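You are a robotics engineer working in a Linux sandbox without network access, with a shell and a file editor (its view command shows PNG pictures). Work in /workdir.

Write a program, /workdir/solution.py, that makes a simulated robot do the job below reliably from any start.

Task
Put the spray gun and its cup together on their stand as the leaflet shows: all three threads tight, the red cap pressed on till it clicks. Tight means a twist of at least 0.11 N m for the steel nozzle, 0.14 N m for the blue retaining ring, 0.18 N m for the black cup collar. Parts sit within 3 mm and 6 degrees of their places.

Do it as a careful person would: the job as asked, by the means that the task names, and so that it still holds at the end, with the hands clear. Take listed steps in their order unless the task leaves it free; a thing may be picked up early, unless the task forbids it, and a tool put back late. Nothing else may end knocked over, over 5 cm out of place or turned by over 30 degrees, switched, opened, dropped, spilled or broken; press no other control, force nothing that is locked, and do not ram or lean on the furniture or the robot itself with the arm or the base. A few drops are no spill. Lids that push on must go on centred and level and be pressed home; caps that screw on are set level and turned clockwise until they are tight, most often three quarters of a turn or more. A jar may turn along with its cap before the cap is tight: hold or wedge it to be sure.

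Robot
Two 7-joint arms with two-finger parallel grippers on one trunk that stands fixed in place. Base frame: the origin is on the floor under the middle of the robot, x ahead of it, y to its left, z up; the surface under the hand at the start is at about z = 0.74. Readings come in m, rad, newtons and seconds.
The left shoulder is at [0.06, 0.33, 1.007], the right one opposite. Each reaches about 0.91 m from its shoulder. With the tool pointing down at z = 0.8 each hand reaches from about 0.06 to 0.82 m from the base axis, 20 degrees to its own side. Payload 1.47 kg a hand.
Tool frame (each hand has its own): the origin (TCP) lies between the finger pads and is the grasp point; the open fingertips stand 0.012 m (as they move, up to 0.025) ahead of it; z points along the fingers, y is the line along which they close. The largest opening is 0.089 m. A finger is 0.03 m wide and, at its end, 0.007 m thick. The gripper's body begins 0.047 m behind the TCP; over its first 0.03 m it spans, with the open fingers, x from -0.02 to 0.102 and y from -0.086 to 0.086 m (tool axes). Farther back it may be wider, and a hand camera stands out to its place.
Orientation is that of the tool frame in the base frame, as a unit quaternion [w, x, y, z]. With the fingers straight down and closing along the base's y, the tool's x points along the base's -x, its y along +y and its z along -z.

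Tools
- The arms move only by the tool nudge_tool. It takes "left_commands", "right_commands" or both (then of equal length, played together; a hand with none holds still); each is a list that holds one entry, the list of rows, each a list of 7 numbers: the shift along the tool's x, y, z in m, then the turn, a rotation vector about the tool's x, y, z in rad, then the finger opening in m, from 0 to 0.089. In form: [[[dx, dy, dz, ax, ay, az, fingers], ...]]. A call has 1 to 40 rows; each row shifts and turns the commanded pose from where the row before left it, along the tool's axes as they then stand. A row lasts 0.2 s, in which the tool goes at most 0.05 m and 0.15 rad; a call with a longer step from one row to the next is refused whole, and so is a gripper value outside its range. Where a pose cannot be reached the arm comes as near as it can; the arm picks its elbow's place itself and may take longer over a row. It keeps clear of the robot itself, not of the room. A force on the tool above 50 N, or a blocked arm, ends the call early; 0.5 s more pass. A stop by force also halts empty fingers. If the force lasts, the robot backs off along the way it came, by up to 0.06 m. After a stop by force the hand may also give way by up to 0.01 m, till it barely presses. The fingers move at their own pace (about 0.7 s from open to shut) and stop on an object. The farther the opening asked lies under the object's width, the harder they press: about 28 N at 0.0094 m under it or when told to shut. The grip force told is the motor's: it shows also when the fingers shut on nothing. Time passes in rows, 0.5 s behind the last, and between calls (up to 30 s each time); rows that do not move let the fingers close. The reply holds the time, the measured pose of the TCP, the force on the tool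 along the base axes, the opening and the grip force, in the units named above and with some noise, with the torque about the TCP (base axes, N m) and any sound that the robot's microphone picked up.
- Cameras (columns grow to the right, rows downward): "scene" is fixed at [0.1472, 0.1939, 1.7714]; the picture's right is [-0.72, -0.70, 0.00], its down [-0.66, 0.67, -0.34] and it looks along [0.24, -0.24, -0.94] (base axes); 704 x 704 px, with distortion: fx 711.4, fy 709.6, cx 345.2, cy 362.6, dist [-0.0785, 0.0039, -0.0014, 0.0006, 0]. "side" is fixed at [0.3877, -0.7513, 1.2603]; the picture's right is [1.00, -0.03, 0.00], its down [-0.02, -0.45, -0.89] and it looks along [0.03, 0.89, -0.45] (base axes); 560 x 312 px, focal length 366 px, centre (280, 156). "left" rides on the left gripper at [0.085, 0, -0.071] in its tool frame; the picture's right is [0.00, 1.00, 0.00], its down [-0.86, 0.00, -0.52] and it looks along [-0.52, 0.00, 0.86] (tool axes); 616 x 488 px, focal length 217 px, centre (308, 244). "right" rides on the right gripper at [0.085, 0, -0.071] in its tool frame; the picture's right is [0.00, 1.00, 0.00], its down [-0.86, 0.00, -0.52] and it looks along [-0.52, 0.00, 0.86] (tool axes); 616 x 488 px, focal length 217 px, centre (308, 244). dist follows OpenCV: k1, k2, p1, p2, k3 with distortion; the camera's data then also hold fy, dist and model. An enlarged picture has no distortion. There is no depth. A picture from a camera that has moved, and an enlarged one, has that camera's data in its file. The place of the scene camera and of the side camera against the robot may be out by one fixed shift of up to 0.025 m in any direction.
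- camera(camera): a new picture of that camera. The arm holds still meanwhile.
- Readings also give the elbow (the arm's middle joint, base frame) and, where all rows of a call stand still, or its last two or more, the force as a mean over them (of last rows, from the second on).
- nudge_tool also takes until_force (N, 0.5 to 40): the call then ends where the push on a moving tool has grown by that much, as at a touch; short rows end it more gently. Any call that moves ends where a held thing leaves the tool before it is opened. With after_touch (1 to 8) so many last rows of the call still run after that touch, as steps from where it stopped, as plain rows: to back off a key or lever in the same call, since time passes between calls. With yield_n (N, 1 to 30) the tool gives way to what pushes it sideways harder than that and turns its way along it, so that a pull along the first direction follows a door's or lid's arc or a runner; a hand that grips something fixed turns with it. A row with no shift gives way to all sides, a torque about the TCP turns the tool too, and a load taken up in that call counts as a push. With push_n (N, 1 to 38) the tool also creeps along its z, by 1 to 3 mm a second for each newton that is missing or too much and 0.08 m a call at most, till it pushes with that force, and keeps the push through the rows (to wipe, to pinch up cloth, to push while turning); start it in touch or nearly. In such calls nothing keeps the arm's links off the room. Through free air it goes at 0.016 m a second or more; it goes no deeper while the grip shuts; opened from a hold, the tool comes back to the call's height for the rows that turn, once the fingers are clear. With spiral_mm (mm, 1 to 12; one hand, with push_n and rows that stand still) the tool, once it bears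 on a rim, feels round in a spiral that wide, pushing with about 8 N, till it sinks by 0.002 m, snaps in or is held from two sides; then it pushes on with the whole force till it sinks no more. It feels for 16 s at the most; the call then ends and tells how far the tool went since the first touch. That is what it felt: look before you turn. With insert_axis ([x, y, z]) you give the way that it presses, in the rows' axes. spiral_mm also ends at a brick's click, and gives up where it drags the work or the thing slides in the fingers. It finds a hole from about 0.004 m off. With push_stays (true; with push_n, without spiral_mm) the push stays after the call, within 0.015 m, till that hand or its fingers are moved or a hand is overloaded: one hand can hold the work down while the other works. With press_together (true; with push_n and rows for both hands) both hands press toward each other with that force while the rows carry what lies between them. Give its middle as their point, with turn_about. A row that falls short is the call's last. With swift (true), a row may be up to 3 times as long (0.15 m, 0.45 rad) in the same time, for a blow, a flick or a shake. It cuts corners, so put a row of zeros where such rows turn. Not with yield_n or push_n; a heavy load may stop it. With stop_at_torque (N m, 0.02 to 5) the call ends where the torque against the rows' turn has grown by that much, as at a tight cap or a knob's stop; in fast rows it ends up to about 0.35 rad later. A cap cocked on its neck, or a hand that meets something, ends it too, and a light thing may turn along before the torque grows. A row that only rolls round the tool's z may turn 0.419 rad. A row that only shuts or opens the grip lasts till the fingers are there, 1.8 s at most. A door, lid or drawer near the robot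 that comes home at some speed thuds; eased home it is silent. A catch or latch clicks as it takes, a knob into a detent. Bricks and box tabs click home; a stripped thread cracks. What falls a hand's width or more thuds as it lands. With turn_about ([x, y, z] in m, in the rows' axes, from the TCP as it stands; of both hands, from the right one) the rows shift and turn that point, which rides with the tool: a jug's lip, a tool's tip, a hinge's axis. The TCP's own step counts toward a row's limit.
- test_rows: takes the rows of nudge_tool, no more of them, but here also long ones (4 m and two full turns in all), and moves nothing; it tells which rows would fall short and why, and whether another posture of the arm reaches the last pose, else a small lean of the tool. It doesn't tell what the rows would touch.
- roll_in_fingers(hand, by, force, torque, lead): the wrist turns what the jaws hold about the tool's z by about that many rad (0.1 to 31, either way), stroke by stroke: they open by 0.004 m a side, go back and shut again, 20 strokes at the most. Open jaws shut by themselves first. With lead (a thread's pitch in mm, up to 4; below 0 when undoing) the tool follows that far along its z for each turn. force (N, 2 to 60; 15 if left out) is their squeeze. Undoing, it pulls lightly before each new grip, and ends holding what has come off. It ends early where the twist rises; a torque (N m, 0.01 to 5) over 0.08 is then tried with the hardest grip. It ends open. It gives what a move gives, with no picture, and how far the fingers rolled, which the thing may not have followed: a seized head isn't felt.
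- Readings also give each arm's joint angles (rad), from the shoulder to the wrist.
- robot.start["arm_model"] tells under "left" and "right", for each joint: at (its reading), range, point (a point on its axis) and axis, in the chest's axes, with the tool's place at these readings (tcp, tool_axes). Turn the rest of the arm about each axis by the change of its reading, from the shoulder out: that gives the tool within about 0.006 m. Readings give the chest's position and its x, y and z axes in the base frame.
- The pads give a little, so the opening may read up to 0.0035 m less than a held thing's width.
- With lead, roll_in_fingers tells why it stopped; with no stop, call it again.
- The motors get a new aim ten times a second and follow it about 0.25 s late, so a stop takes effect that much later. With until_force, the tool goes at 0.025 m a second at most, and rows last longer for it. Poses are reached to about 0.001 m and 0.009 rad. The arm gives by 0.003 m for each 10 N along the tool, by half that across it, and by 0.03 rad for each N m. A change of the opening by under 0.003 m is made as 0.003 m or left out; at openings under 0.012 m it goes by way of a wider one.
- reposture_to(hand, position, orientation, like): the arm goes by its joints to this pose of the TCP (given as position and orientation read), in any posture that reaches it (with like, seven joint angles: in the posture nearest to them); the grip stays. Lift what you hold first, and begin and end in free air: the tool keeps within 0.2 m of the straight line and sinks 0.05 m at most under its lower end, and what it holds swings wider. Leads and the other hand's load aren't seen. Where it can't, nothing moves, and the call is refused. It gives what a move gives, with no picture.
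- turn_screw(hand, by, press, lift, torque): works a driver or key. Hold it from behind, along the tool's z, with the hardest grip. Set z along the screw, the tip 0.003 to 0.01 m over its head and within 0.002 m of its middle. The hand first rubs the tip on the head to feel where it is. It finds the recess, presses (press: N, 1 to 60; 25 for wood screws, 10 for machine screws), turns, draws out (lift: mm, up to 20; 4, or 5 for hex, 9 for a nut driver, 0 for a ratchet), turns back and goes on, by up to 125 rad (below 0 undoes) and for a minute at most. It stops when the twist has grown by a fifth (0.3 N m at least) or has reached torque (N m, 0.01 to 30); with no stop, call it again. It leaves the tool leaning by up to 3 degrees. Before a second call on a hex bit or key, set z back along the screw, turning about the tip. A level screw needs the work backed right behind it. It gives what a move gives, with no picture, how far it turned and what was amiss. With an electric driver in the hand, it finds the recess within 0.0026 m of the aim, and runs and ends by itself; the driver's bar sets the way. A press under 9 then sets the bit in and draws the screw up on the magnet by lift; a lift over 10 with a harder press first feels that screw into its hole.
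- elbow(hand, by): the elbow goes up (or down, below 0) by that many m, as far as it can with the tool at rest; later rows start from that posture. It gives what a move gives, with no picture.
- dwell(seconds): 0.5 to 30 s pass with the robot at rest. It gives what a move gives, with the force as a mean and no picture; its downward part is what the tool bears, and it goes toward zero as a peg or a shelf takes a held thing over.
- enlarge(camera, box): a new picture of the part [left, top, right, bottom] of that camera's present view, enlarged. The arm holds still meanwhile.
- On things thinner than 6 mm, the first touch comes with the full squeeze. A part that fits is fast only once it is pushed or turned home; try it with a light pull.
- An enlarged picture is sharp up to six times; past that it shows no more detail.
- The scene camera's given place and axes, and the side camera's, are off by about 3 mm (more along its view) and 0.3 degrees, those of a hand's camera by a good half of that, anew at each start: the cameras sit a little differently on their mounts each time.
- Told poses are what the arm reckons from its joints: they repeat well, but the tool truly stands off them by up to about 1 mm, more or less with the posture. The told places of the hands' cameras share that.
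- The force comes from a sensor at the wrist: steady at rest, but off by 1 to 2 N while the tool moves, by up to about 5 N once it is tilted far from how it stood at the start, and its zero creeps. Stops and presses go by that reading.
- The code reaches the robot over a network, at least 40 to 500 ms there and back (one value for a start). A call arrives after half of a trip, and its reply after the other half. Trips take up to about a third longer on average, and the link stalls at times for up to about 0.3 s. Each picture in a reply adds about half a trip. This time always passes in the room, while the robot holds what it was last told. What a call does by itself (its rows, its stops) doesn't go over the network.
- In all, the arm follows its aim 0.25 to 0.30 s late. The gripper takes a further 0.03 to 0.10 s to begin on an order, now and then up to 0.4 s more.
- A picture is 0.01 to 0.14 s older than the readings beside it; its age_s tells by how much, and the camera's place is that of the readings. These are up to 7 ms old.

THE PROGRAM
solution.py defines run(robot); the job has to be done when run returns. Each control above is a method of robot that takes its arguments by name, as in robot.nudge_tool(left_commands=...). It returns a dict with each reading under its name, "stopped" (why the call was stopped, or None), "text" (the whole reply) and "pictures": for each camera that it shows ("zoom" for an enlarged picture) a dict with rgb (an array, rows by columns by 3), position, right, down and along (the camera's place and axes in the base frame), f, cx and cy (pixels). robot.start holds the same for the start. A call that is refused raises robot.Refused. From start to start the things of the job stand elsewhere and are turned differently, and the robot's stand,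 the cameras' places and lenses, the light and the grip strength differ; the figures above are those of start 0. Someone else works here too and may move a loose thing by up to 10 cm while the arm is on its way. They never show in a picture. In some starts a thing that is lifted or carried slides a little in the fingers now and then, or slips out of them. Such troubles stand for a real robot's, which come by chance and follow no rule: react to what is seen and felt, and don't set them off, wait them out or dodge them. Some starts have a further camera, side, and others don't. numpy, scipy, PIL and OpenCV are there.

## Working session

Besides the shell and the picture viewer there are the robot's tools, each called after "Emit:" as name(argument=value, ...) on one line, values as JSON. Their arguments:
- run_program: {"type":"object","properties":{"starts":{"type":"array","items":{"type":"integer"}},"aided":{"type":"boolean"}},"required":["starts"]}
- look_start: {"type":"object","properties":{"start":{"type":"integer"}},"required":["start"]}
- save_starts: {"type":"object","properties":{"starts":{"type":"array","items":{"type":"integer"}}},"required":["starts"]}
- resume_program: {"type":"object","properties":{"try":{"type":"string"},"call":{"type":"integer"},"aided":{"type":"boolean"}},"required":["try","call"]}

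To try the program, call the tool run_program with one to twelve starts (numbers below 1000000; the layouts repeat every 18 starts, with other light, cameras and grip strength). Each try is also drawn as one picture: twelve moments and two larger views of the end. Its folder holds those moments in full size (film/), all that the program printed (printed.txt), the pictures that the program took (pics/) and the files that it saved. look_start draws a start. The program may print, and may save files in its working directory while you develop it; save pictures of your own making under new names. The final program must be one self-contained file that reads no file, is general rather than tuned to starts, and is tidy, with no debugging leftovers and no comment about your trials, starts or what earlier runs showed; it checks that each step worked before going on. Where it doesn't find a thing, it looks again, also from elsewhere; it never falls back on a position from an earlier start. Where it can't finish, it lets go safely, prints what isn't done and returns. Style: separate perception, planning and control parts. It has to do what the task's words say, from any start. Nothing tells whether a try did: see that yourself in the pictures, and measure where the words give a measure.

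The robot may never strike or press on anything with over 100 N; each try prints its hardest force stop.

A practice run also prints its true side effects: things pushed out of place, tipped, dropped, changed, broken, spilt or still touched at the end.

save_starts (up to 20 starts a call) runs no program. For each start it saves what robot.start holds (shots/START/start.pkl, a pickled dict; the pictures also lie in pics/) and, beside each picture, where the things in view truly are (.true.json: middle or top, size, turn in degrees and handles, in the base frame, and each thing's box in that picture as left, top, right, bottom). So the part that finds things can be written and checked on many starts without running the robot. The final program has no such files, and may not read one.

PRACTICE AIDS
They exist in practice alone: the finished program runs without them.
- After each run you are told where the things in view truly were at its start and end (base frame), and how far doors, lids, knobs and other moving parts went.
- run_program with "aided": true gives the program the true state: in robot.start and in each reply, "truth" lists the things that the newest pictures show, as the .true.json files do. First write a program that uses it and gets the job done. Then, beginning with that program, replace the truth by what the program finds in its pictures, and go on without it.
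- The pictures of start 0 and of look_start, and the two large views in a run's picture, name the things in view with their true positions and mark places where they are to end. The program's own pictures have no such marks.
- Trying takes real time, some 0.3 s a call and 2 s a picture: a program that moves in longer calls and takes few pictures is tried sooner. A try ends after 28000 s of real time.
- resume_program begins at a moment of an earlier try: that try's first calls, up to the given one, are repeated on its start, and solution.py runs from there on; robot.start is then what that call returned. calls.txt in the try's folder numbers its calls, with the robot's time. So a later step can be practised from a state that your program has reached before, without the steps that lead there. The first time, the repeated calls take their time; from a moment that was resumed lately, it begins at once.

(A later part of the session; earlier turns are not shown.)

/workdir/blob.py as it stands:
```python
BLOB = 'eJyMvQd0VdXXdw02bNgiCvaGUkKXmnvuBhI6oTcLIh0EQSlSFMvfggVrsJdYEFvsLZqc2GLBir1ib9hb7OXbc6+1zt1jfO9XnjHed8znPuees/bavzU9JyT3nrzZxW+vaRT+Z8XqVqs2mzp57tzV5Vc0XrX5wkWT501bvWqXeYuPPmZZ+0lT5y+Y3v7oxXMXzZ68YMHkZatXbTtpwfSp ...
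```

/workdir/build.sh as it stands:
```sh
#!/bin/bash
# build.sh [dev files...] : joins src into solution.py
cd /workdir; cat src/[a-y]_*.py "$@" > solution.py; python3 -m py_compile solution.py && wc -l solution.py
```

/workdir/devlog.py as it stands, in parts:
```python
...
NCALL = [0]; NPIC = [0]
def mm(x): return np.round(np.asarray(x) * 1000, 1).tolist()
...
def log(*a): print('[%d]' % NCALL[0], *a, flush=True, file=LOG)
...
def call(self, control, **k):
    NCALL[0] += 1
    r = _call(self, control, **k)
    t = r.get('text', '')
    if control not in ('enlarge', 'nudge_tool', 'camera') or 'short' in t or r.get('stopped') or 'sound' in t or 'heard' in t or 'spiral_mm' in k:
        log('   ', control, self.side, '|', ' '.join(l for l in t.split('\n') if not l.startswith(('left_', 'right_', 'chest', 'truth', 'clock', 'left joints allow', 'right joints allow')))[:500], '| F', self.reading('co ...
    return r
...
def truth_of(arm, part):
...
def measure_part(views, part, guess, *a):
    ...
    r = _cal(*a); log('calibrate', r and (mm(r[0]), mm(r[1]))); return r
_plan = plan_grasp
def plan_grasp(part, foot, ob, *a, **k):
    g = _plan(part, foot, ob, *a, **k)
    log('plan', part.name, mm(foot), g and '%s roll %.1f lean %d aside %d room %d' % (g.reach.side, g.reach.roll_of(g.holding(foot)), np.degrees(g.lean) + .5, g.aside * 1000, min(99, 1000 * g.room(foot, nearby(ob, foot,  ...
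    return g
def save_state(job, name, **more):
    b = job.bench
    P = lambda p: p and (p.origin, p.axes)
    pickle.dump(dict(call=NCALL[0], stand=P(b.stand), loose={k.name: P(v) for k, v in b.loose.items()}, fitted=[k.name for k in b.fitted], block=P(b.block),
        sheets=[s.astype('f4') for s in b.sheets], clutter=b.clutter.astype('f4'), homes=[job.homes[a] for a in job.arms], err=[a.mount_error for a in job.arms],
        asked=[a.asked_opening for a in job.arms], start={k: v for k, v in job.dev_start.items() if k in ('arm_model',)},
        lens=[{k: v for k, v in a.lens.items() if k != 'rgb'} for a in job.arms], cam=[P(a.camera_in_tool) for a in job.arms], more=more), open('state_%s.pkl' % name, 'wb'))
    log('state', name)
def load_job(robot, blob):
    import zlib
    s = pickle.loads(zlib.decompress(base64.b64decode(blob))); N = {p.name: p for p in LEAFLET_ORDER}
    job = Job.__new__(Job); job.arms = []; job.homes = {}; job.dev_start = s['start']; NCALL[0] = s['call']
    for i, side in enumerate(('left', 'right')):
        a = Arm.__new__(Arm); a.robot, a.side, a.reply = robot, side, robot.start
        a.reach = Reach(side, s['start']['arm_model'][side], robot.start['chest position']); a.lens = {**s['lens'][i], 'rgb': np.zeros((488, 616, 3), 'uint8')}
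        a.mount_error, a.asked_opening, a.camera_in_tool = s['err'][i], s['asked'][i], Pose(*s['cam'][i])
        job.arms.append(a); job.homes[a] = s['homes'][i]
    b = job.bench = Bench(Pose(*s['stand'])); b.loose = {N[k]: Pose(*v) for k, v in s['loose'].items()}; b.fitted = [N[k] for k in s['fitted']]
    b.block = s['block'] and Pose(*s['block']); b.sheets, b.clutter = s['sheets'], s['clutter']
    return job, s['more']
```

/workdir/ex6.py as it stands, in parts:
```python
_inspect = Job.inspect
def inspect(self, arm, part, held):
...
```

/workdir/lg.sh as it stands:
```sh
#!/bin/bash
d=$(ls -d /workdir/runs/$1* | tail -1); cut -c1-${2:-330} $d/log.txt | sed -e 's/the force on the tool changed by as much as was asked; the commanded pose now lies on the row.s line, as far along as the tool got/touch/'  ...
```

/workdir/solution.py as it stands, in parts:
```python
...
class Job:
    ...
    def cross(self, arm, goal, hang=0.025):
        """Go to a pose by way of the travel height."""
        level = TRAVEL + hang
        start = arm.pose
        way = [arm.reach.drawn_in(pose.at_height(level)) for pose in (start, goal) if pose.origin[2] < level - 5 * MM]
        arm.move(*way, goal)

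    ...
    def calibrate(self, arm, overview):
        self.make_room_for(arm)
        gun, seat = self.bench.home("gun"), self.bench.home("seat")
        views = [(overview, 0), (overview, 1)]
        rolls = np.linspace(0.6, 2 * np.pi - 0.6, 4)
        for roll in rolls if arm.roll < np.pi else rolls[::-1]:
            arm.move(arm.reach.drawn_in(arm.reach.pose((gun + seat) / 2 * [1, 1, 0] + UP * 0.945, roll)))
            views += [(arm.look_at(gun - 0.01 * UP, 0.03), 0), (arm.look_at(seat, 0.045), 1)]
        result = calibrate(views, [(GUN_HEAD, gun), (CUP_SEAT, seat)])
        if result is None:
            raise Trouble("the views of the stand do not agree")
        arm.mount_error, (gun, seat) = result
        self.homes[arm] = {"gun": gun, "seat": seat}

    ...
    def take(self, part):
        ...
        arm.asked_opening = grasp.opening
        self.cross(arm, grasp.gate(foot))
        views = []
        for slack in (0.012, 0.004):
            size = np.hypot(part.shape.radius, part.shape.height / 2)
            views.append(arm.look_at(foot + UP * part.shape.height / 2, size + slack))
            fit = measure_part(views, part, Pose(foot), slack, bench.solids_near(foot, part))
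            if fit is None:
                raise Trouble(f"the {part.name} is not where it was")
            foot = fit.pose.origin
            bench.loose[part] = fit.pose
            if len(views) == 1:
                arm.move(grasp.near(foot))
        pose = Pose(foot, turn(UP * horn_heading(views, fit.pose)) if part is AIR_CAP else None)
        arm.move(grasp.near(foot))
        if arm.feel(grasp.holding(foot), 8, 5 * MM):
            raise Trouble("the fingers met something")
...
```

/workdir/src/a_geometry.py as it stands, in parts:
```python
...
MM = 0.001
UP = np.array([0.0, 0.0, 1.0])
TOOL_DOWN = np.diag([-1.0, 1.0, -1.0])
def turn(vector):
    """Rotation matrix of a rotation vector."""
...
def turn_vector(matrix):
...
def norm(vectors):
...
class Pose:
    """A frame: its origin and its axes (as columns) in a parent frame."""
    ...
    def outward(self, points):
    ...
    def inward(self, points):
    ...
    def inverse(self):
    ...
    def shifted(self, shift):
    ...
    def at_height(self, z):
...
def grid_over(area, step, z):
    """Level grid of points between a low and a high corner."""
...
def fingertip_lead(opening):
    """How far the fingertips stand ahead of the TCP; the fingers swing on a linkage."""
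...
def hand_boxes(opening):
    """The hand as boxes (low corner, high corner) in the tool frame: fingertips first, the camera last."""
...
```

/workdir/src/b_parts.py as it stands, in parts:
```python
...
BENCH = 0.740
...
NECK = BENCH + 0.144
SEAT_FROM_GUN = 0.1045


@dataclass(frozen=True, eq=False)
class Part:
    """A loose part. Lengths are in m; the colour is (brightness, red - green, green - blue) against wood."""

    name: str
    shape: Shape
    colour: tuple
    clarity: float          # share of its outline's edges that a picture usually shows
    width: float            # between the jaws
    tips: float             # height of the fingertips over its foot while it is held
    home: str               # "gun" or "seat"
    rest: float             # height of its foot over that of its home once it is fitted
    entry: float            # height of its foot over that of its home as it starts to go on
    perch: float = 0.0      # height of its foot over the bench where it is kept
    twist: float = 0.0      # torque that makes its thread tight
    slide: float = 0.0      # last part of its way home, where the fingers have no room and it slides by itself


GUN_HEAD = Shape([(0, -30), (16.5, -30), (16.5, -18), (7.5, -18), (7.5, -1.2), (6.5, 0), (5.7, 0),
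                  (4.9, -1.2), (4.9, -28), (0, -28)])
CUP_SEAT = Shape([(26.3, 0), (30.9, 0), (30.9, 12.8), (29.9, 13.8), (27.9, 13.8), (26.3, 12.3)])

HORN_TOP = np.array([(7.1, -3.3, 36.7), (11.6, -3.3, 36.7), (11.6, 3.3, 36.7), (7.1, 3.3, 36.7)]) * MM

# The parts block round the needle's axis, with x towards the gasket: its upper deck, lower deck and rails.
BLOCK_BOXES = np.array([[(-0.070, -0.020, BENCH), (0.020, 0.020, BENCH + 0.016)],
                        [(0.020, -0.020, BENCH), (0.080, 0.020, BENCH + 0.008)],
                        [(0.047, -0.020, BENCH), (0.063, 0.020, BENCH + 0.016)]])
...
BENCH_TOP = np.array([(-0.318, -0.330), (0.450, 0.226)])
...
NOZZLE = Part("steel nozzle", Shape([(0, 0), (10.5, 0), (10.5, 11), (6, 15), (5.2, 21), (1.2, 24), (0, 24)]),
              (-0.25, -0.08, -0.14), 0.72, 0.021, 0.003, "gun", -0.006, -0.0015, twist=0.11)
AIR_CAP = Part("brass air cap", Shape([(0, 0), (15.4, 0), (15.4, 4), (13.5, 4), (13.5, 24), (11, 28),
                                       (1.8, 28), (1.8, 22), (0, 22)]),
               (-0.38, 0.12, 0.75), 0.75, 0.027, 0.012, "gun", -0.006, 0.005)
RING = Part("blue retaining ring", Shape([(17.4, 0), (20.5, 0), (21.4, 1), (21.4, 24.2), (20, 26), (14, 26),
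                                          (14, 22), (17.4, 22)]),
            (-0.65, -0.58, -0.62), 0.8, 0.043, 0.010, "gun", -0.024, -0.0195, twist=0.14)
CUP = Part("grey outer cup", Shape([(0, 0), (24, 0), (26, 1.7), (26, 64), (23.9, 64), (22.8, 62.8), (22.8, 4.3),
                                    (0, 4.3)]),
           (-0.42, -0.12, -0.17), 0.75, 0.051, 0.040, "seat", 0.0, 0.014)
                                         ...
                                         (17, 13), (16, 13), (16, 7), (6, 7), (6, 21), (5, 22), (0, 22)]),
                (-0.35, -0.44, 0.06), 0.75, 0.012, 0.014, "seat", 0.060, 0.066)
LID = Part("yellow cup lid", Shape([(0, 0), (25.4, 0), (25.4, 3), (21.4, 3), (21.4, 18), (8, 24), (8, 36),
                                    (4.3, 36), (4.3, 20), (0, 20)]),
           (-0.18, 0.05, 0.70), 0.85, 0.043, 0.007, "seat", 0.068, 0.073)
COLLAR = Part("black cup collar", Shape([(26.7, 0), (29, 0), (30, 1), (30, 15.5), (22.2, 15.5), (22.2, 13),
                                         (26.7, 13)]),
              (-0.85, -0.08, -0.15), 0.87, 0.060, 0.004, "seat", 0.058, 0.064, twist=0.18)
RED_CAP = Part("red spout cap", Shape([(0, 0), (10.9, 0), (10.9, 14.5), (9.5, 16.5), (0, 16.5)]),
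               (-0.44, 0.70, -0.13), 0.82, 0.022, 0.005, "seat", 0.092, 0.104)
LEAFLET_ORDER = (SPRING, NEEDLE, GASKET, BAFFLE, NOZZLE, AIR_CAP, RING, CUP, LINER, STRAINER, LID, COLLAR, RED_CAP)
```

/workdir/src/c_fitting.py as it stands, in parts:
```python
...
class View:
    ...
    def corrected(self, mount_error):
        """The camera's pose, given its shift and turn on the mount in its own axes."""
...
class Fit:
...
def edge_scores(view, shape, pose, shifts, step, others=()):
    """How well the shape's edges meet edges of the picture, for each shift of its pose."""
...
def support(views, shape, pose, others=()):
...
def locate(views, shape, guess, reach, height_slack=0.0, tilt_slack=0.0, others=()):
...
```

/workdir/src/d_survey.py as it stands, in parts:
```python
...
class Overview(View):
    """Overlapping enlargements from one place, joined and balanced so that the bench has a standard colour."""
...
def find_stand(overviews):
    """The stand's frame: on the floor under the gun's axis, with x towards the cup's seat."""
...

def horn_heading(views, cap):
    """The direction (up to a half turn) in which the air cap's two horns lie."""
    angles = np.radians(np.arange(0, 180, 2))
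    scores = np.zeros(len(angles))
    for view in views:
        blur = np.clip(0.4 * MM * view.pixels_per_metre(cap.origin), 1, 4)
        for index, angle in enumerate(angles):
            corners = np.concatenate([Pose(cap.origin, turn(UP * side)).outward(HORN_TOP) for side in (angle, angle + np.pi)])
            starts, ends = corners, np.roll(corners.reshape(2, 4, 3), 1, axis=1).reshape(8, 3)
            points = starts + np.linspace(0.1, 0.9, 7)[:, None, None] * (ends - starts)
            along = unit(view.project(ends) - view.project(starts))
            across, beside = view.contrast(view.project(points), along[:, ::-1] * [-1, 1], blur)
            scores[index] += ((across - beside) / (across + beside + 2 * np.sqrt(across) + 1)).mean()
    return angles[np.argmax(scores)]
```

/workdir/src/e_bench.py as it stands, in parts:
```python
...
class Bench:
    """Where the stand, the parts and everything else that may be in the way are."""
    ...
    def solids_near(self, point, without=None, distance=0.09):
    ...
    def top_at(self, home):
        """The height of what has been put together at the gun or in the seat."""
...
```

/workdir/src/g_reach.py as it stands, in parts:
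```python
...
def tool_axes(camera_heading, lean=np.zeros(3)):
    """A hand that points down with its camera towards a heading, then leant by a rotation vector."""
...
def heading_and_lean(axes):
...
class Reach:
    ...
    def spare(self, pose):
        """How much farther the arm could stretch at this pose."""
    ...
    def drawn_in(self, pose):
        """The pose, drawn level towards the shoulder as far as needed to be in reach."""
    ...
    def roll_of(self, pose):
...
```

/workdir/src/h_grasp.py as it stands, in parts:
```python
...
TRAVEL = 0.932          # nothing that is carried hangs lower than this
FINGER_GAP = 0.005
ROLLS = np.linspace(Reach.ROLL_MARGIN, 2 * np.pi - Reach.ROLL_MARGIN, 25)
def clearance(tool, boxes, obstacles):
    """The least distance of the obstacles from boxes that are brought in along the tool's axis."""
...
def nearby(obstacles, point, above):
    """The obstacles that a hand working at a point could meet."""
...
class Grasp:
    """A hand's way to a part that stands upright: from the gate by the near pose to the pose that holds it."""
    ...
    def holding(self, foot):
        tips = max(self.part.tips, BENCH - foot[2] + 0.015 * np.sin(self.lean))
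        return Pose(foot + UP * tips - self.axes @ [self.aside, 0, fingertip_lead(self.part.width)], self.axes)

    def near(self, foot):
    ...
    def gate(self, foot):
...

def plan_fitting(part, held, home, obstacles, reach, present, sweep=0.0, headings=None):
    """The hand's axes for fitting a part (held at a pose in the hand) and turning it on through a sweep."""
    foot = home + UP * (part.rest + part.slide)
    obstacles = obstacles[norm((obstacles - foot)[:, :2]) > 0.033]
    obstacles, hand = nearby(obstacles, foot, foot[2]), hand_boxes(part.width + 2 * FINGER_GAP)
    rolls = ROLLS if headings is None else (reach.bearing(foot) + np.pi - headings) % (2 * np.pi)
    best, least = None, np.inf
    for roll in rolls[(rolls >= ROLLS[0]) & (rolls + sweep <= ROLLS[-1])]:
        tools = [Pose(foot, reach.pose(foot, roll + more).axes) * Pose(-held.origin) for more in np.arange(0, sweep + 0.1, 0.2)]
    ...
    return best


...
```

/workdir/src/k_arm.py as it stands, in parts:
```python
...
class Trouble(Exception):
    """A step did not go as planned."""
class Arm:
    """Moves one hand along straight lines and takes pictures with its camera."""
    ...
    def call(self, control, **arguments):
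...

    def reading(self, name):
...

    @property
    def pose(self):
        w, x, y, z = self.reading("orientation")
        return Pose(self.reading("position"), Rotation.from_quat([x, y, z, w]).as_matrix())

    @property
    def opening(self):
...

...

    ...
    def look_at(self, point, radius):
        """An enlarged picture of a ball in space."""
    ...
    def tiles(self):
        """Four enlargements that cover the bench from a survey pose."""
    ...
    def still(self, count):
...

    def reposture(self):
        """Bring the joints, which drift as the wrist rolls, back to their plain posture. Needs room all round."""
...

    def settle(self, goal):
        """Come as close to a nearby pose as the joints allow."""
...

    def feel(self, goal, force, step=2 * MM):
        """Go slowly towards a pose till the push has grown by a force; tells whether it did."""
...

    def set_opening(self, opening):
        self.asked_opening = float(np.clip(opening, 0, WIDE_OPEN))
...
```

```bash
cd /workdir && python3 - <<'EOF'
p='src/b_parts.py'; s=open(p).read()
s=s.replace('''    slide: float = 0.0      # last part of its way home, where the fingers have no room and it slides by itself
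''','''    slide: float = 0.0      # last part of its way home, where the fingers have no room and it slides by itself
    ledge: float = 0.0      # height of a rim of its own that lies under the fingertips

    @property
    def middle(self):
        return UP * self.shape.height / 2

    @property
    def size(self):
        """Radius of the ball round its middle that holds it."""
        return float(np.hypot(self.shape.radius, self.shape.height / 2))
''')
s=s.replace('''SEAT_FROM_GUN = 0.1045
''','''SEAT_FROM_GUN = 0.1045
PITCH = 0.0015
THREAD_TURN = 3 * 2 * np.pi
''')
s=s.replace('0.72, 0.021, 0.003, "gun"','0.72, 0.021, 0.004, "gun"')
s=s.replace('"seat", 0.060, 0.066)','"seat", 0.060, 0.066, ledge=0.013)').replace('"seat", 0.068, 0.073)','"seat", 0.068, 0.073, ledge=0.004)')
s=s.replace('"seat", 0.058, 0.064, twist=0.18)','"seat", 0.0577, 0.0622, twist=0.18)')
open(p,'w').write(s)

p='src/h_grasp.py'; s=open(p).read()
s=s.replace('''        tips = max(self.part.tips, BENCH - foot[2] + 0.015 * np.sin(self.lean))
''','''        tips = max(self.part.tips, (self.part.ledge or BENCH - foot[2]) + 0.015 * np.sin(self.lean))
''')
a=s.index('def plan_grasp'); 
s=s[:a]+'''def plan_grasp(part, foot, home, obstacles, reaches, rolls, upright_only=False):
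    """The best way to take a part that stands at a foot; None if there is none.

    Best is an upright hand that also reaches the part's home, then room to spare, then little turning of the wrist.
    """
    obstacles = nearby(obstacles, foot, foot[2] + min(part.tips - 2 * MM, 2 * MM))
    serves = [reach.spare(reach.pose(home + UP * (part.entry + part.tips + 0.045), np.pi)) > 0 for reach in reaches]
    best, least = None, np.inf
    for lean in np.radians([0] if upright_only else [0, 7, -7, 14, -14, 21, -21, 28, -28]):
        for aside in (0, 0.005, -0.005) if lean or not part.twist else (0,):
            for reach, present, served in zip(reaches, rolls, serves):
                for roll in ROLLS if served or not upright_only else ():
                    upright = reach.pose(foot, roll).axes
                    grasp = Grasp(reach, turn(upright[:, 1] * lean) @ upright, aside, part)
                    cost = (6 * (lean != 0 or not served) + 8 * abs(lean) + 200 * abs(aside)
                            + 0.15 * abs(roll - present) + 6 * norm((foot - reach.shoulder)[:2]))
                    if cost + 1.5 >= least or min(reach.spare(grasp.holding(foot)), reach.spare(grasp.near(foot))) < 0:
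                        continue
                    room = grasp.room(foot, obstacles)
                    cost += 0.03 / np.clip(room, MM / 10, 0.02)
                    if room > 2.5 * MM and cost < least:
                        best, least = grasp, cost
    return best


def plan_placing(part, held, foot, obstacles, reach, present, rise, sweep=0.0, headings=np.arange(0, 6.28, 0.2)):
    """The pose in which to bring a part (held at a pose in the hand) down by a rise to a foot; None if there is none.

    The hand must also be free to turn it on, clockwise, through a sweep.
    """
    obstacles = nearby(obstacles[norm((obstacles - foot)[:, :2]) > 0.033], foot, foot[2])
    hand, best, least = hand_boxes(part.width + 2 * FINGER_GAP), None, np.inf
    for angle in headings:
        poses = [Pose(foot, turn(UP * (angle - more))) for more in np.arange(0, sweep + 0.1, 0.2)]
        tools = [pose * held.inverse() for pose in poses]
        roll = reach.roll_of(tools[0])
        if ROLLS[0] <= roll <= ROLLS[-1] - sweep and reach.spare(tools[0].shifted(UP * rise)) > 0:
            room = min(clearance(tool, hand, obstacles) for tool in tools)
            cost = 0.15 * abs(roll - present) + 0.03 / np.clip(room, MM / 10, 0.02) + 5 * tools[0].tilt
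            if room > 2.5 * MM and cost < least:
                best, least = poses[0], cost
    return best


def free_spots(part, bench, reaches):
    """Places on the bench that each arm reaches with an upright hand, the roomiest first."""
    spots = bench.stand.outward(grid_over(BENCH_TOP + [[0.06], [-0.06]], 0.02, BENCH)).reshape(-1, 3)
    far = np.max([norm((spots - reach.shoulder)[:, :2]) for reach in reaches], axis=0)
    spots = spots[(far < 0.68) & (spots[:, 0] > 0.32)]
    room = cKDTree(bench.obstacles(part)[:, :2]).query(spots[:, :2])[0] - part.shape.radius
    order = np.argsort(0.03 * norm(spots - bench.home(part.home)) - np.minimum(room, 0.06))
    return spots[order][room[order] > 0.015]


def plan_cup_hold(stand, seat):
    """The hand's pose that holds the cup by its wall: across the stand, from the robot's side, nearly level."""
    across = stand.axes[:, 1] * np.sign(stand.axes[:, 1] @ seat)
    upright = tool_axes(np.arctan2(across[1], across[0]))
    axes = turn(upright[:, 1] * np.radians(70)) @ upright
    return Pose(seat + UP * 0.034 - axes[:, 2] * 0.017, axes)


def plan_collar_hold(cup_hold, collar, turned):
    """The other hand's pose on the collar, leaning away from the hand at the cup and turned clockwise by an angle."""
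    upright = tool_axes(heading_and_lean(cup_hold.axes)[0] - turned)
    axes = turn(upright[:, 1] * np.radians(-15)) @ upright
    return Pose(collar + UP * (COLLAR.tips + 0.002) - axes[:, 2] * fingertip_lead(COLLAR.width), axes)
'''
open(p,'w').write(s)

p='src/k_arm.py'; s=open(p).read()
a=s.index('    def reposture(self):'); b=s.index('    def settle(')
s=s[:a]+s[b:]
s=s.replace('''    def set_opening(self, opening):''','''    def wind(self, angle):
        """Turn an upright hand clockwise and let it follow the thread."""
        count = int(angle / 0.14) + 1
        self.play([[0, 0, PITCH * angle / count / (2 * np.pi), 0, 0, angle / count, self.asked_opening]] * count)

    def advance(self, distance):
        """Shift the hand's aim along its fingers; against something firm, that makes it press."""
        self.play([[0, 0, distance, 0, 0, 0, self.asked_opening]] + self.still(3))

    def raise_elbow(self):
        """With its upper arm leaning back, the arm must reach out over the shoulder, or it winds up its first joint."""
        joints = self.reading("joint angles")
        if joints[1] < 0.1 and abs(joints[2]) > 0.25:
            self.call("elbow", hand=self.side, by=0.3)

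    def set_opening(self, opening):''')
s=s.replace('''    @property
    def roll(self):''','''    @property
    def twist(self):
        return float(self.reading("torque")[2])

    @property
    def roll(self):''')
open(p,'w').write(s)

p='src/d_survey.py'; s=open(p).read()
s=s.replace('''def horn_heading(''','''def height_on_axis(view, part, place, others):
    """By how much a part on a known axis stands above its place, and the support for that."""
    rises = np.arange(-4, 2000 * (part.entry - part.rest + 0.012)) * MM / 2
    play = grid_over(np.array([[-0.5, -0.5], [0.5, 0.5]]) * MM, 0.5 * MM, 0).reshape(-1, 3)
    best = Fit(place, 0.0)
    for band in np.array_split(rises, len(rises) // 10):
        middle = place.shifted(UP * band.mean())
        shifts = (play + (band - band.mean())[:, None, None] * UP).reshape(-1, 3)
        pose = middle.shifted(shifts[np.argmax(edge_scores(view, part.shape, middle, shifts, 0.4 * MM, others))])
        best = max(best, Fit(pose, support([view], part.shape, pose, others)), key=lambda fit: fit.support)
    return best.pose.origin[2] - place.origin[2], best.support


def horn_heading(''')
open(p,'w').write(s)
EOF
cat > src/m_job.py <<'EOF'


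# =============================================================================
# Control: moving about the bench and keeping track of it
# =============================================================================

SURVEY_PLACES = {"left": (0.49, 0.22, 1.15), "right": (0.49, -0.14, 1.15)}
PARKING_PLACES = {"left": (0.33, 0.42, 1.08), "right": (0.33, -0.42, 1.08)}


@dataclass
class Load:
    """A part in a hand."""

    arm: Arm
    part: Part
    held: Pose              # the part's pose in the tool's frame

    @property
    def pose(self):
        return self.arm.pose * self.held

    def tool_for(self, pose):
        return pose * self.held.inverse()


class Station:
    """Both arms at the bench: they look it over, fetch parts and set them down."""

    def __init__(self, robot):
        self.arms = [Arm(robot, side) for side in ("left", "right")]
        self.reaches = [arm.reach for arm in self.arms]
        self.bench = None
        self.homes = {}         # the gun and the seat, as each arm reckons them
        self.load = None

    # ---- moving about ----

    def cross(self, arm, goal, hang=0.025):
        """Go to a pose by way of the travel height."""
        level = TRAVEL + hang
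        if arm.pose.origin[2] < level - 5 * MM:
            arm.move(arm.reach.drawn_in(arm.pose.at_height(level)))
        arm.raise_elbow()
        arm.move(*[arm.reach.drawn_in(goal.at_height(level))] * (goal.origin[2] < level - 5 * MM), goal)

    def park(self, arm):
        place = PARKING_PLACES[arm.side]
        if norm(arm.pose.origin - place) > 0.02:
            self.cross(arm, arm.reach.pose(place, np.clip(arm.roll, ROLLS[0], ROLLS[-1])))

    def other(self, arm):
        return self.arms[arm is self.arms[0]]

    # ---- looking the bench over ----

    def overviews(self):
        for arm in self.arms:
            self.cross(arm, Pose(SURVEY_PLACES[arm.side], TOOL_DOWN))
        return [Overview(arm.tiles()) for arm in self.arms]

    def calibrate(self, arm, overview):
        """Find the camera's error on its mount, and the gun and the seat, by looking at them from all round."""
        self.park(self.other(arm))
        gun, seat = self.bench.home("gun"), self.bench.home("seat")
        views = [(overview, 0), (overview, 1)]
        rolls = np.linspace(0.6, 2 * np.pi - 0.6, 4)
        for roll in rolls if arm.roll < np.pi else rolls[::-1]:
            self.cross(arm, arm.reach.drawn_in(arm.reach.pose((gun + seat) / 2 * [1, 1, 0] + UP * 0.955, roll)))
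            views += [(arm.look_at(gun - 0.01 * UP, 0.03), 0), (arm.look_at(seat, 0.045), 1)]
        result = calibrate(views, [(GUN_HEAD, gun), (CUP_SEAT, seat)])
        if result is None:
            raise Trouble("the views of the stand do not agree")
        arm.mount_error, (gun, seat) = result
        self.homes[arm] = {"gun": gun, "seat": seat}

    def prepare(self):
        overviews = self.overviews()
        stand = find_stand(overviews)
        if stand is None:
            raise Trouble("the stand was not found")
        self.bench = Bench(stand)
        for arm, overview in zip(self.arms, overviews):
            self.calibrate(arm, overview)
            overview.camera = overview.corrected(arm.mount_error)
        gun, seat = (np.mean([self.homes[arm][name] for arm in self.arms], axis=0) for name in ("gun", "seat"))
        self.bench.stand = Pose(gun * [1, 1, 0], turn(UP * np.arctan2(*(seat - gun)[1::-1])))
        self.bench.survey(overviews, LEAFLET_ORDER)

    def survey(self):
        self.bench.survey(self.overviews(), [part for part in LEAFLET_ORDER if part not in self.bench.fitted])

    # ---- fetching a part ----

    def plan_grasp(self, part, foot, upright_only=False):
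        return plan_grasp(part, foot, self.bench.home(part.home), self.bench.obstacles(part), self.reaches,
                          [arm.roll for arm in self.arms], upright_only)

    def sight(self, arm, part, views, slack):
        """Add a close view of a loose part and correct its place by it."""
        foot = self.bench.loose[part].origin
        views.append(arm.look_at(foot + part.middle, part.size + slack))
        fit = measure_part(views, part, Pose(foot), slack, self.bench.solids_near(foot, part))
        if fit is None:
            raise Trouble(f"the {part.name} is not where it was")
        self.bench.loose[part] = fit.pose
        return fit.pose.origin

    def take(self, part):
        """Pick a loose part up and lift it to the travel height."""
        if part not in self.bench.loose:
            raise Trouble(f"the {part.name} was not found")
        foot = self.bench.loose[part].origin
        grasp = self.plan_grasp(part, foot)
        if grasp is None:
            raise Trouble(f"there is no room for the fingers at the {part.name}")
        arm = self.arms[self.reaches.index(grasp.reach)]
        self.park(self.other(arm))
        arm.asked_opening = grasp.opening
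        self.cross(arm, grasp.gate(foot))
        views = []
        arm.move(grasp.near(self.sight(arm, part, views, 0.012)))
        foot = self.sight(arm, part, views, 0.004)
        pose = Pose(foot, turn(UP * horn_heading(views, Pose(foot))) if part is AIR_CAP else None)
        arm.settle(grasp.near(foot))
        if arm.feel(grasp.holding(foot), 8, 5 * MM):
            raise Trouble(f"the fingers met something at the {part.name}")
        arm.settle(grasp.holding(foot))
        arm.set_opening(max(part.width - 0.006, 0))
        self.load = Load(arm, part, arm.pose.inverse() * pose)
        self.load.held.origin[1] = 0
        del self.bench.loose[part]
        self.inspect()
        arm.move(arm.pose.shifted(UP * 0.015), grasp.near(foot).shifted(UP * 0.005), grasp.gate(foot))

    def check_grip(self):
        arm, part = self.load.arm, self.load.part
        if not -0.0035 < arm.opening - part.width < 0.003:
            self.load = None
            raise Trouble(f"the {part.name} is not in the fingers")

    def inspect(self):
        """Where the hand's camera sees the held part, in the tool's frame."""
        self.check_grip()
        arm, part, pose = self.load.arm, self.load.part, self.load.pose
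        fit = locate([arm.look_at(pose.outward(part.middle), part.size + 0.006)], part.shape, pose, 0.004)
        return Fit(arm.pose.inverse() * fit.pose, fit.support)

    # ---- setting it down ----

    def carry(self, pose):
        self.cross(self.load.arm, self.load.tool_for(pose), max(self.load.arm.pose.origin[2] - self.load.pose.origin[2], 0.025))

    def let_go(self):
        """Open the hand and draw it clear of the part."""
        arm, part = self.load.arm, self.load.part
        arm.set_opening(part.width + 2 * FINGER_GAP)
        self.load = None
        arm.move(arm.reach.drawn_in(arm.pose.shifted(-arm.pose.axes[:, 2] * (part.shape.height - part.tips + 0.016))))

    def set_aside(self):
        """Stand the held part on a free place of the bench, where an upright hand can take it anew."""
        arm, part = self.load.arm, self.load.part
        for spot in free_spots(part, self.bench, self.reaches)[:30]:
            pose = plan_placing(part, self.load.held, spot, self.bench.obstacles(), arm.reach, arm.roll, 0.03)
            if pose and self.plan_grasp(part, spot, upright_only=True):
                self.carry(pose.shifted(UP * 0.015))
                self.check_grip()
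                arm.feel(self.load.tool_for(pose.shifted(-UP * 0.004)), 3)
                self.bench.loose[part] = Pose([*self.load.pose.origin[:2], BENCH])
                self.let_go()
                return
        raise Trouble(f"there is no free place for the {part.name}")


# =============================================================================
# Control: the job
# =============================================================================

COLLAR_STROKE = 1.8


class Job(Station):
    """Puts the parts together."""

    def plan_fitting(self):
        """The pose in which the held part goes to its place; None if the hand cannot bring it there as it holds it."""
        arm, part = self.load.arm, self.load.part
        if arm.pose.tilt > 0.05:
            return None
        foot = self.homes[arm][part.home] + UP * (part.rest + part.slide)
        options = {"sweep": COLLAR_STROKE} if part.twist else {}
        if part is AIR_CAP:
            options = {"headings": np.arctan2(*self.bench.stand.axes[1::-1, 0]) + np.array([0, np.pi])}
        rise = self.bench.top_at(part.home) + 0.010 - foot[2]
        return plan_placing(part, self.load.held, foot, self.bench.obstacles(), arm.reach, arm.roll, rise, **options)

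    def lower(self, place):
        """Lower the held part, which hangs over its place, till it bears on what takes it."""
        arm, part = self.load.arm, self.load.part
        bears = place.origin[2] + (part.entry - part.rest if part.twist else 0)
        arm.settle(self.load.tool_for(place.at_height(self.bench.top_at(part.home) + 0.004)))
        for _ in range(3):
            arm.feel(self.load.tool_for(place.at_height(bears - (0 if part.slide else 0.003))), 5)
            self.check_grip()
            if self.load.pose.origin[2] < bears + 0.002:
                return
            arm.play(arm.still(3), push_n=6, spiral_mm=3)
            place = self.load.pose
        raise Trouble(f"the {part.name} does not go on")

    def put_on(self, part):
        """Fetch a part and set it on its place; the hand still holds it."""
        self.take(part)
        place = self.plan_fitting()
        if place is None:
            self.set_aside()
            self.take(part)
            place = self.plan_fitting()
        if place is None:
            raise Trouble(f"the hand does not reach the place of the {part.name}")
        self.carry(place.at_height(self.bench.top_at(part.home) + 0.010))
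        self.inspect()
        self.lower(place)

    def roll_on(self, arm, part, angle, torque):
        """Turn a part on the gun in the fingers; tells how far, and whether the twist rose to the torque."""
        reply = arm.call("roll_in_fingers", hand=arm.side, by=angle, force=20, lead=PITCH / MM, torque=torque)
        arm.asked_opening = part.width + 2 * FINGER_GAP
        return reply["fingers rolled"], "torque asked" in (reply["stopped"] or "")

    def screw_on_gun(self):
        arm, part = self.load.arm, self.load.part
        turned, tight = 0.0, False
        for _ in range(4):
            rolled, tight = self.roll_on(arm, part, max(THREAD_TURN + 2 - turned, 2), 1.3 * part.twist)
            turned += rolled
            if tight:
                break
        for _ in range(2):
            tight |= self.roll_on(arm, part, 0.6, 1.9 * part.twist)[1]
        if not tight or turned < THREAD_TURN - 3:
            raise Trouble(f"the {part.name} did not screw home")

    def run_collar_down(self):
        """Spin the collar down its thread, pressing a little so that the cup stays behind."""
        arm, start = self.load.arm, self.load.arm.pose
        for turned in np.arange(0, THREAD_TURN + 1.5, COLLAR_STROKE):
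            if turned:
                arm.set_opening(COLLAR.width + 0.008)
                arm.move(start.shifted(-UP * PITCH * turned / (2 * np.pi)))
                arm.set_opening(COLLAR.width - 0.007)
            arm.advance(0.002)
            arm.wind(COLLAR_STROKE)
            arm.advance(-0.002)

    def tighten_collar(self):
        """One hand holds the cup while the other turns the collar tight."""
        holder, turner = sorted(self.arms, key=lambda arm: -norm(arm.reach.shoulder - self.bench.home("seat")))
        hold = plan_cup_hold(self.bench.stand, self.homes[holder]["seat"])
        before = hold.shifted(-hold.axes[:, 2] * 0.055)
        self.park(turner)
        holder.asked_opening = CUP.width + 0.018
        self.cross(holder, Pose(before.at_height(1.0).origin, tool_axes(heading_and_lean(hold.axes)[0])))
        holder.move(before.at_height(0.95), before)
        if holder.feel(hold, 6, 5 * MM):
            raise Trouble("the fingers met something at the cup")
        holder.set_opening(CUP.width - 0.008)

        collar = self.homes[turner]["seat"] + UP * COLLAR.rest
        grips = [plan_collar_hold(hold, collar, angle) for angle in np.arange(-0.35, 0.36, 0.07)]
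        above = grips[0].shifted(-grips[0].axes[:, 2] * 0.045)
        turner.asked_opening = COLLAR.width + 0.010
        self.cross(turner, above)
        if turner.feel(grips[0], 6, 5 * MM):
            raise Trouble("the fingers met something at the collar")
        tight = any(self.collar_stroke(turner, holder, grips) for _ in range(12))
        turner.move(above)
        self.park(turner)
        holder.set_opening(CUP.width + 0.018)
        holder.move(before, before.at_height(0.95))
        self.park(holder)
        if not tight:
            raise Trouble("the collar did not get tight")

    def collar_stroke(self, turner, holder, grips):
        """Turn the collar through the grips step by step; tells whether both wrists felt it get tight."""
        turner.move(grips[0])
        holder.reply = turner.reply
        unloaded, twists = turner.twist - holder.twist, [0.0]
        turner.set_opening(0)
        for grip, next_grip in zip(grips, grips[1:]):
            move = grip.inverse() * next_grip
            turner.play([[*move.origin.tolist(), *turn_vector(move.axes).tolist(), 0]])
            holder.reply = turner.reply
            twists.append((turner.twist - holder.twist - unloaded) / 2)
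            if min(twists[-2:]) > 1.6 * COLLAR.twist:
                break
        turner.set_opening(COLLAR.width + 0.010)
        return min(twists[-2:]) > 1.6 * COLLAR.twist

    def check_fitted(self, arm, part):
        home = self.homes[arm][part.home]
        place = Pose(home + UP * part.rest)
        view = arm.look_at(place.outward(part.middle), max(part.size + 0.012, 0.03))
        return height_on_axis(view, part, place, self.bench.solids_near(home, part))

    def install(self, part):
        for attempt in range(4):
            try:
                self.put_on(part)
                break
            except Trouble as trouble:
                print(f"{trouble}; looking again")
                if attempt == 3:
                    raise
                if self.load:
                    self.set_aside()
                self.survey()
        arm = self.load.arm
        if part is COLLAR:
            self.run_collar_down()
        elif part.twist:
            self.screw_on_gun()
        self.let_go()
        self.bench.fitted.append(part)
        self.check_fitted(arm, part)
        if part is COLLAR:
            self.tighten_collar()
EOF
python3 - <<'EOF'
p='/workdir/devlog.py'; s=open(p).read()
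a=s.index('_plan = plan_grasp'); b=s.index('def save_state')
s=s[:a]+'''_plan = plan_grasp
def plan_grasp(part, foot, home, ob, *a, **k):
    g = _plan(part, foot, home, ob, *a, **k)
    log('plan', part.name, mm(foot), g and '%s roll %.1f lean %d aside %d room %d' % (g.reach.side, g.reach.roll_of(g.holding(foot)), np.degrees(g.lean) + .5, g.aside * 1000, min(99, 1000 * g.room(foot, nearby(ob, foot, foot[2] + min(part.tips - .002, .002))))))
    return g
'''+s[b:]
s=s.replace("job = Job.__new__(Job); job.arms = []","job = Job.__new__(Job); job.load = None; job.arms = []").replace("    b = job.bench = Bench(Pose(*s['stand']))","    job.reaches = [a.reach for a in job.arms]\n    b = job.bench = Bench(Pose(*s['stand']))")
a=s.index('_inspect = Job.inspect')
s=s[:a]+'''def tfoot(t): return np.r_[t['centre'][:2], t['foot_top_z'][0]]
_inspect = Station.inspect
def inspect(self):
    arm, part, held = self.load.arm, self.load.part, self.load.held
    f = _inspect(self); t = truth_of(arm, part)
    log('  in hand', part.name, 'v%03d' % NCALL[0], 'w', arm.opening, 'grip', arm.reading('finger_force'), 'seen-exp', mm(f.pose.origin - held.origin), round(f.support, 2), 'true-exp', t and (mm(arm.pose.inward(tfoot(t)) - held.origin), t['tilt']), 'J', arm.reading('joint angles')[:3])
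    return f
Station.inspect = inspect
_check = Job.check_fitted
def check_fitted(self, arm, part):
    r = _check(self, arm, part); t = truth_of(arm, part); home = self.homes[arm][part.home]
    log('  fitted', part.name, 'v%03d' % NCALL[0], 'rise %.1f support %.2f' % (r[0] * 1000, r[1]), 'true', t and (mm(tfoot(t) - home - UP * part.rest), t['tilt'], t['yaw']), *([truth_of(arm, AIR_CAP) and truth_of(arm, AIR_CAP)['yaw']] if part is RING else []))
    return r
Job.check_fitted = check_fitted
_lower = Job.lower
def lower(self, place):
    try: _lower(self, place)
    finally:
        if self.load: log('  lowered', mm(self.load.pose.origin - self.homes[self.load.arm][self.load.part.home]), 'F', self.load.arm.reading('contact_force'))
Job.lower = lower
_install = Job.install
def install(self, part):
    save_state(self, part.name.replace(' ', '_')); _install(self, part)
Job.install = install
_print = print
def print(*a, **k):
    if 'file' in k: return _print(*a, **k)
    log('PRINT', *a); _print(*a, **k)
'''
s=s.replace("if control not in ('enlarge', 'nudge_tool', 'camera') or 'short' in t or r.get('stopped') or","if control not in ('enlarge', 'nudge_tool', 'camera', 'elbow') or 'short' in t or r.get('stopped') and 'until_force' not in k or")
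open(p,'w').write(s)
EOF
cat > ex9.py <<'EOF'
_stroke = Job.collar_stroke
def collar_stroke(self, turner, holder, grips):
    play = turner.play
    def p(rows, **k):
        r = play(rows, **k); log('    stroke', turner.reply[turner.side + '_torque'], turner.reply[holder.side + '_torque'], turner.reading('contact_force'), turner.reply[holder.side + '_contact_force']); return r
    turner.play = p
    r = _stroke(self, turner, holder, grips); del turner.play
    turner.call('camera', camera=turner.side); log('   rel', (truth_of(turner, COLLAR)['yaw'] - truth_of(turner, CUP)['yaw']) % 360, holder.reading('joint angles'), holder.reading('elbow'))
    return r
Job.collar_stroke = collar_stroke
def run(robot):
    if 'BLOB' in globals(): job, more = load_job(robot, BLOB)
    else:
        job = Job(robot); job.dev_start = robot.start
        job.prepare()
    for part in LEAFLET_ORDER[len(job.bench.fitted):-1]: job.install(part)
    part = RED_CAP; save_state(job, 'red')
    job.take(part); arm = job.load.arm; home = job.homes[arm]['seat']
    def st(tag):
        log(tag, mm(job.load.pose.origin - home), 'F', arm.reading('contact_force'), 'w %.4f g %.1f' % (arm.opening, arm.reading('finger_force')))
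    def tr():
        arm.call('camera', camera=arm.side); log('   truth', [(t['name'].split()[-1], t['centre'], t['foot_top_z'][0], t['yaw'], t['tilt']) for t in arm.reply['truth'] if t['name'] in (part.name, LID.name)])
    place = job.plan_fitting(); job.carry(place.at_height(job.bench.top_at('seat') + 0.008)); st('hover')
    arm.feel(job.load.tool_for(place.shifted(-UP * 0.005)), 5); st('touch'); tr()
    arm.set_opening(0)
    for i in range(10):
        arm.advance(0.001); st('press')
        if 'click' in arm.reply['text']: log(arm.reply['text'][-300:], {k: v for k, v in arm.reply.items() if 'sound' in k}); tr(); break
        if arm.lift_force > 12: break
    job.let_go(); tr(); arm.set_opening(0)
    top = lambda h: Pose(home + UP * (h + fingertip_lead(0)), arm.pose.axes)
    arm.move(top(0.125)); arm.feel(top(0.1), 4); log('tips at', mm(arm.pose.origin - home - UP * fingertip_lead(0))); tr()
    for i in range(16):
        arm.advance(0.001); log('tips at', mm(arm.pose.origin - home - UP * fingertip_lead(0)), arm.reading('contact_force'))
        if 'click' in arm.reply['text']: log(arm.reply['text'][-300:], {k: v for k, v in arm.reply.items() if 'sound' in k}); tr()
        if arm.lift_force > 32: break
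    tr()
EOF
./build.sh devlog.py ex9.py
```

```text
1510 solution.py
Traceback (most recent call last):
  File "<stdin>", line 10, in <module>
ValueError: substring not found
```

Emit:
run_program(starts=[8], aided=true)

```text
start 8: the program crashed; ended at 2 s after 1 calls; force stops 0; side effects: none; picture: runs/023_start8/film.png
truly, at the start (base frame, m): needle spring middle [0.465, 0.235, 0.752], turned 95.0 degrees; paint needle middle [0.407, 0.056, 0.775], turned -95.0 degrees; white gasket middle [0.402, 0.001, 0.757], turned -95.0 degrees; black baffle ring middle [0.353, -0.125, 0.744], turned 48.0 degrees; brass air cap middle [0.379, -0.191, 0.758], turned -32.0 degrees; grey outer cup middle [0.616, 0.116, 0.772], turned -15.0 degrees; white cup liner middle [0.617, 0.326, 0.769], turned 150.0 degrees; green strainer middle [0.385, 0.364, 0.751], turned 44.0 degrees; yellow cup lid middle [0.317, -0.014, 0.758], turned 165.0 degrees; steel nozzle middle [0.445, -0.096, 0.752], turned -111.0 degrees; blue retaining ring middle [0.618, 0.001, 0.753], turned -145.0 degrees; black cup collar middle [0.383, 0.216, 0.748], turned 163.0 degrees; red spout cap middle [0.462, 0.0, 0.748], turned -105.0 degrees; parts block middle [0.406, 0.051, 0.748], turned -95.0 degrees
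truly, at the end (base frame, m): needle spring middle [0.465, 0.235, 0.752], turned 95.0 degrees; paint needle middle [0.407, 0.056, 0.775], turned -95.0 degrees; white gasket middle [0.402, 0.001, 0.757], turned -95.0 degrees; black baffle ring middle [0.353, -0.125, 0.744], turned 48.0 degrees; brass air cap middle [0.379, -0.191, 0.758], turned -32.0 degrees; grey outer cup middle [0.616, 0.116, 0.772], turned -15.0 degrees; white cup liner middle [0.617, 0.326, 0.769], turned 150.0 degrees; green strainer middle [0.385, 0.364, 0.751], turned 44.0 degrees; yellow cup lid middle [0.317, -0.014, 0.758], turned 165.0 degrees; steel nozzle middle [0.445, -0.096, 0.752], turned -111.0 degrees; blue retaining ring middle [0.618, 0.001, 0.753], turned -145.0 degrees; black cup collar middle [0.383, 0.216, 0.748], turned 163.0 degrees; red spout cap middle [0.462, 0.0, 0.748], turned -105.0 degrees; parts block middle [0.406, 0.051, 0.748], turned -95.0 degrees
Traceback (most recent call last):
  File "solution.py", line 1488, in run
    job.prepare()
    ~~~~~~~~~~~^^
  File "solution.py", line 1163, in prepare
    overviews = self.overviews()
  File "solution.py", line 1144, in overviews
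    self.cross(arm, Pose(SURVEY_PLACES[arm.side], TOOL_DOWN))
    ~~~~~~~~~~^^^^^^^^^^^^^^^^^^^^^^^^^^^^^^^^^^^^^^^^^^^^^^^
  File "solution.py", line 1130, in cross
    arm.move(*[arm.reach.drawn_in(goal.at_height(level))] * (goal.origin[2] < level - 5 * MM), goal)
              ~~~~~~~~~~~~~~~~~~~~~~~~~~~~~~~~~~~~~~~~~~~~^~~~~~~~~~~~~~~~~~~~~~~~~~~~~~~~~~~
TypeError: can't multiply sequence by non-int of type 'numpy.bool'
```

```bash
cd /workdir; ./lg.sh 023 230 | grep -v -E "measure|state"
```

```text
[1]     elbow left | left hand out of reach, approached as far as the arm can: row 1 | F [-0.1 -0.2 -0.1] T [ 0.01 -0.01  0.  ]
```

```bash
cd /workdir && python3 - <<'EOF'
p='/workdir/src/m_job.py'; s=open(p).read()
s=s.replace('''        arm.move(*[arm.reach.drawn_in(goal.at_height(level))] * (goal.origin[2] < level - 5 * MM), goal)
''','''        over = [arm.reach.drawn_in(goal.at_height(level))] if goal.origin[2] < level - 5 * MM else []
        arm.move(*over, goal)
''')
open(p,'w').write(s)
p='/workdir/devlog.py'; s=open(p).read()
a=s.index('_plan = plan_grasp'); b=s.index('def save_state')
s=s[:a]+'''_plan = plan_grasp
def plan_grasp(part, foot, home, ob, *a, **k):
    g = _plan(part, foot, home, ob, *a, **k)
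    log('plan', part.name, mm(foot), g and '%s roll %.1f lean %d aside %d room %d' % (g.reach.side, g.reach.roll_of(g.holding(foot)), np.degrees(g.lean) + .5, g.aside * 1000, min(99, 1000 * g.room(foot, nearby(ob, foot, foot[2] + min(part.tips - .002, .002))))))
    return g
'''+s[b:]
s=s.replace("job = Job.__new__(Job); job.arms = []","job = Job.__new__(Job); job.load = None; job.arms = []").replace("    b = job.bench = Bench(Pose(*s['stand']))","    job.reaches = [a.reach for a in job.arms]\n    b = job.bench = Bench(Pose(*s['stand']))")
s+='''def tfoot(t): return np.r_[t['centre'][:2], t['foot_top_z'][0]]
_inspect = Station.inspect
def inspect(self):
    arm, part, held = self.load.arm, self.load.part, self.load.held
    f = _inspect(self); t = truth_of(arm, part)
    log('  in hand', part.name, 'v%03d' % NCALL[0], 'w', arm.opening, 'grip', arm.reading('finger_force'), 'seen-exp', mm(f.pose.origin - held.origin), round(f.support, 2), 'true-exp', t and (mm(arm.pose.inward(tfoot(t)) - held.origin), t['tilt']), 'J', arm.reading('joint angles')[:3])
    return f
Station.inspect = inspect
_check = Job.check_fitted
def check_fitted(self, arm, part):
    r = _check(self, arm, part); t = truth_of(arm, part); home = self.homes[arm][part.home]
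    log('  fitted', part.name, 'v%03d' % NCALL[0], 'rise %.1f support %.2f' % (r[0] * 1000, r[1]), 'true', t and (mm(tfoot(t) - home - UP * part.rest), t['tilt'], t['yaw']), *([truth_of(arm, AIR_CAP) and truth_of(arm, AIR_CAP)['yaw']] if part is RING else []))
    return r
Job.check_fitted = check_fitted
_lower = Job.lower
def lower(self, place):
    try: _lower(self, place)
    finally:
        if self.load: log('  lowered', mm(self.load.pose.origin - self.homes[self.load.arm][self.load.part.home]), 'F', self.load.arm.reading('contact_force'))
Job.lower = lower
_install = Job.install
def install(self, part):
    save_state(self, part.name.replace(' ', '_')); _install(self, part)
Job.install = install
_print = print
def print(*a, **k):
    if 'file' in k: return _print(*a, **k)
    log('PRINT', *a); _print(*a, **k)
'''
s=s.replace("if control not in ('enlarge', 'nudge_tool', 'camera') or 'short' in t or r.get('stopped') or","if control not in ('enlarge', 'nudge_tool', 'camera', 'elbow') or 'short' in t or r.get('stopped') and 'until_force' not in k or")
open(p,'w').write(s)
EOF
./build.sh devlog.py ex9.py
```

```text
1540 solution.py
```

Emit:
run_program(starts=[8], aided=true)

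```text
start 8: the program ran to its end; ended at 1151 s after 567 calls; force stops 0; side effects: sg stopper is still touched; picture: runs/024_start8/film.png
truly, at the start (base frame, m): needle spring middle [0.465, 0.235, 0.752], turned 95.0 degrees; paint needle middle [0.407, 0.056, 0.775], turned -95.0 degrees; white gasket middle [0.402, 0.001, 0.757], turned -95.0 degrees; black baffle ring middle [0.353, -0.125, 0.744], turned 48.0 degrees; brass air cap middle [0.379, -0.191, 0.758], turned -32.0 degrees; grey outer cup middle [0.616, 0.116, 0.772], turned -15.0 degrees; white cup liner middle [0.617, 0.326, 0.769], turned 150.0 degrees; green strainer middle [0.385, 0.364, 0.751], turned 44.0 degrees; yellow cup lid middle [0.317, -0.014, 0.758], turned 165.0 degrees; steel nozzle middle [0.445, -0.096, 0.752], turned -111.0 degrees; blue retaining ring middle [0.618, 0.001, 0.753], turned -145.0 degrees; black cup collar middle [0.383, 0.216, 0.748], turned 163.0 degrees; red spout cap middle [0.462, 0.0, 0.748], turned -105.0 degrees; parts block middle [0.406, 0.051, 0.748], turned -95.0 degrees
truly, at the end (base frame, m): needle spring middle [0.52, 0.055, 0.826], turned 78.0 degrees; paint needle middle [0.52, 0.055, 0.867], turned -93.0 degrees; white gasket middle [0.52, 0.055, 0.867], turned -99.0 degrees; black baffle ring middle [0.52, 0.055, 0.873], turned 49.0 degrees; brass air cap middle [0.52, 0.055, 0.896], turned -92.0 degrees; grey outer cup middle [0.521, 0.161, 0.78], turned -135.0 degrees; white cup liner middle [0.521, 0.161, 0.785], turned 21.0 degrees; green strainer middle [0.521, 0.162, 0.819], turned -148.0 degrees; yellow cup lid middle [0.521, 0.161, 0.834], turned -62.0 degrees; steel nozzle middle [0.52,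 0.055, 0.89], turned -122.0 degrees; blue retaining ring middle [0.52, 0.055, 0.873], turned -145.0 degrees; black cup collar middle [0.521, 0.161, 0.814], turned -60.0 degrees; red spout cap middle [0.521, 0.162, 0.854], turned -93.0 degrees; parts block middle [0.406, 0.051, 0.748], turned -95.0 degrees; spray gun leaflet middle [0.786, 0.004, 0.873], turned -97.0 degrees; orange brush box middle [0.585, 0.475, 0.748], turned -6.0 degrees
truly, parts that move: white mailer right inner wall turns from 90 (shut) to 0 (open) degrees: 0 at the start, 0 to 0 on the way, 0 at the end; white mailer right front ear turns from 90 (shut) to 0 (open) degrees: -0 at the start, -0 to -0 on the way, -0 at the end; white mailer right wall top turns from 90 (shut) to 0 (open) degrees: 0 at the start, 0 to 0 on the way, 0 at the end; white mailer right lid wing turns from 90 (shut) to 0 (open) degrees: 0 at the start, 0 to 0 on the way, 0 at the end; white mailer right outer wall turns from 90 (shut) to 0 (open) degrees: -0 at the start, -0 to -0 on the way, -0 at the end
the white cup liner is not where it was; looking again
the black cup collar is not where it was; looking again
```

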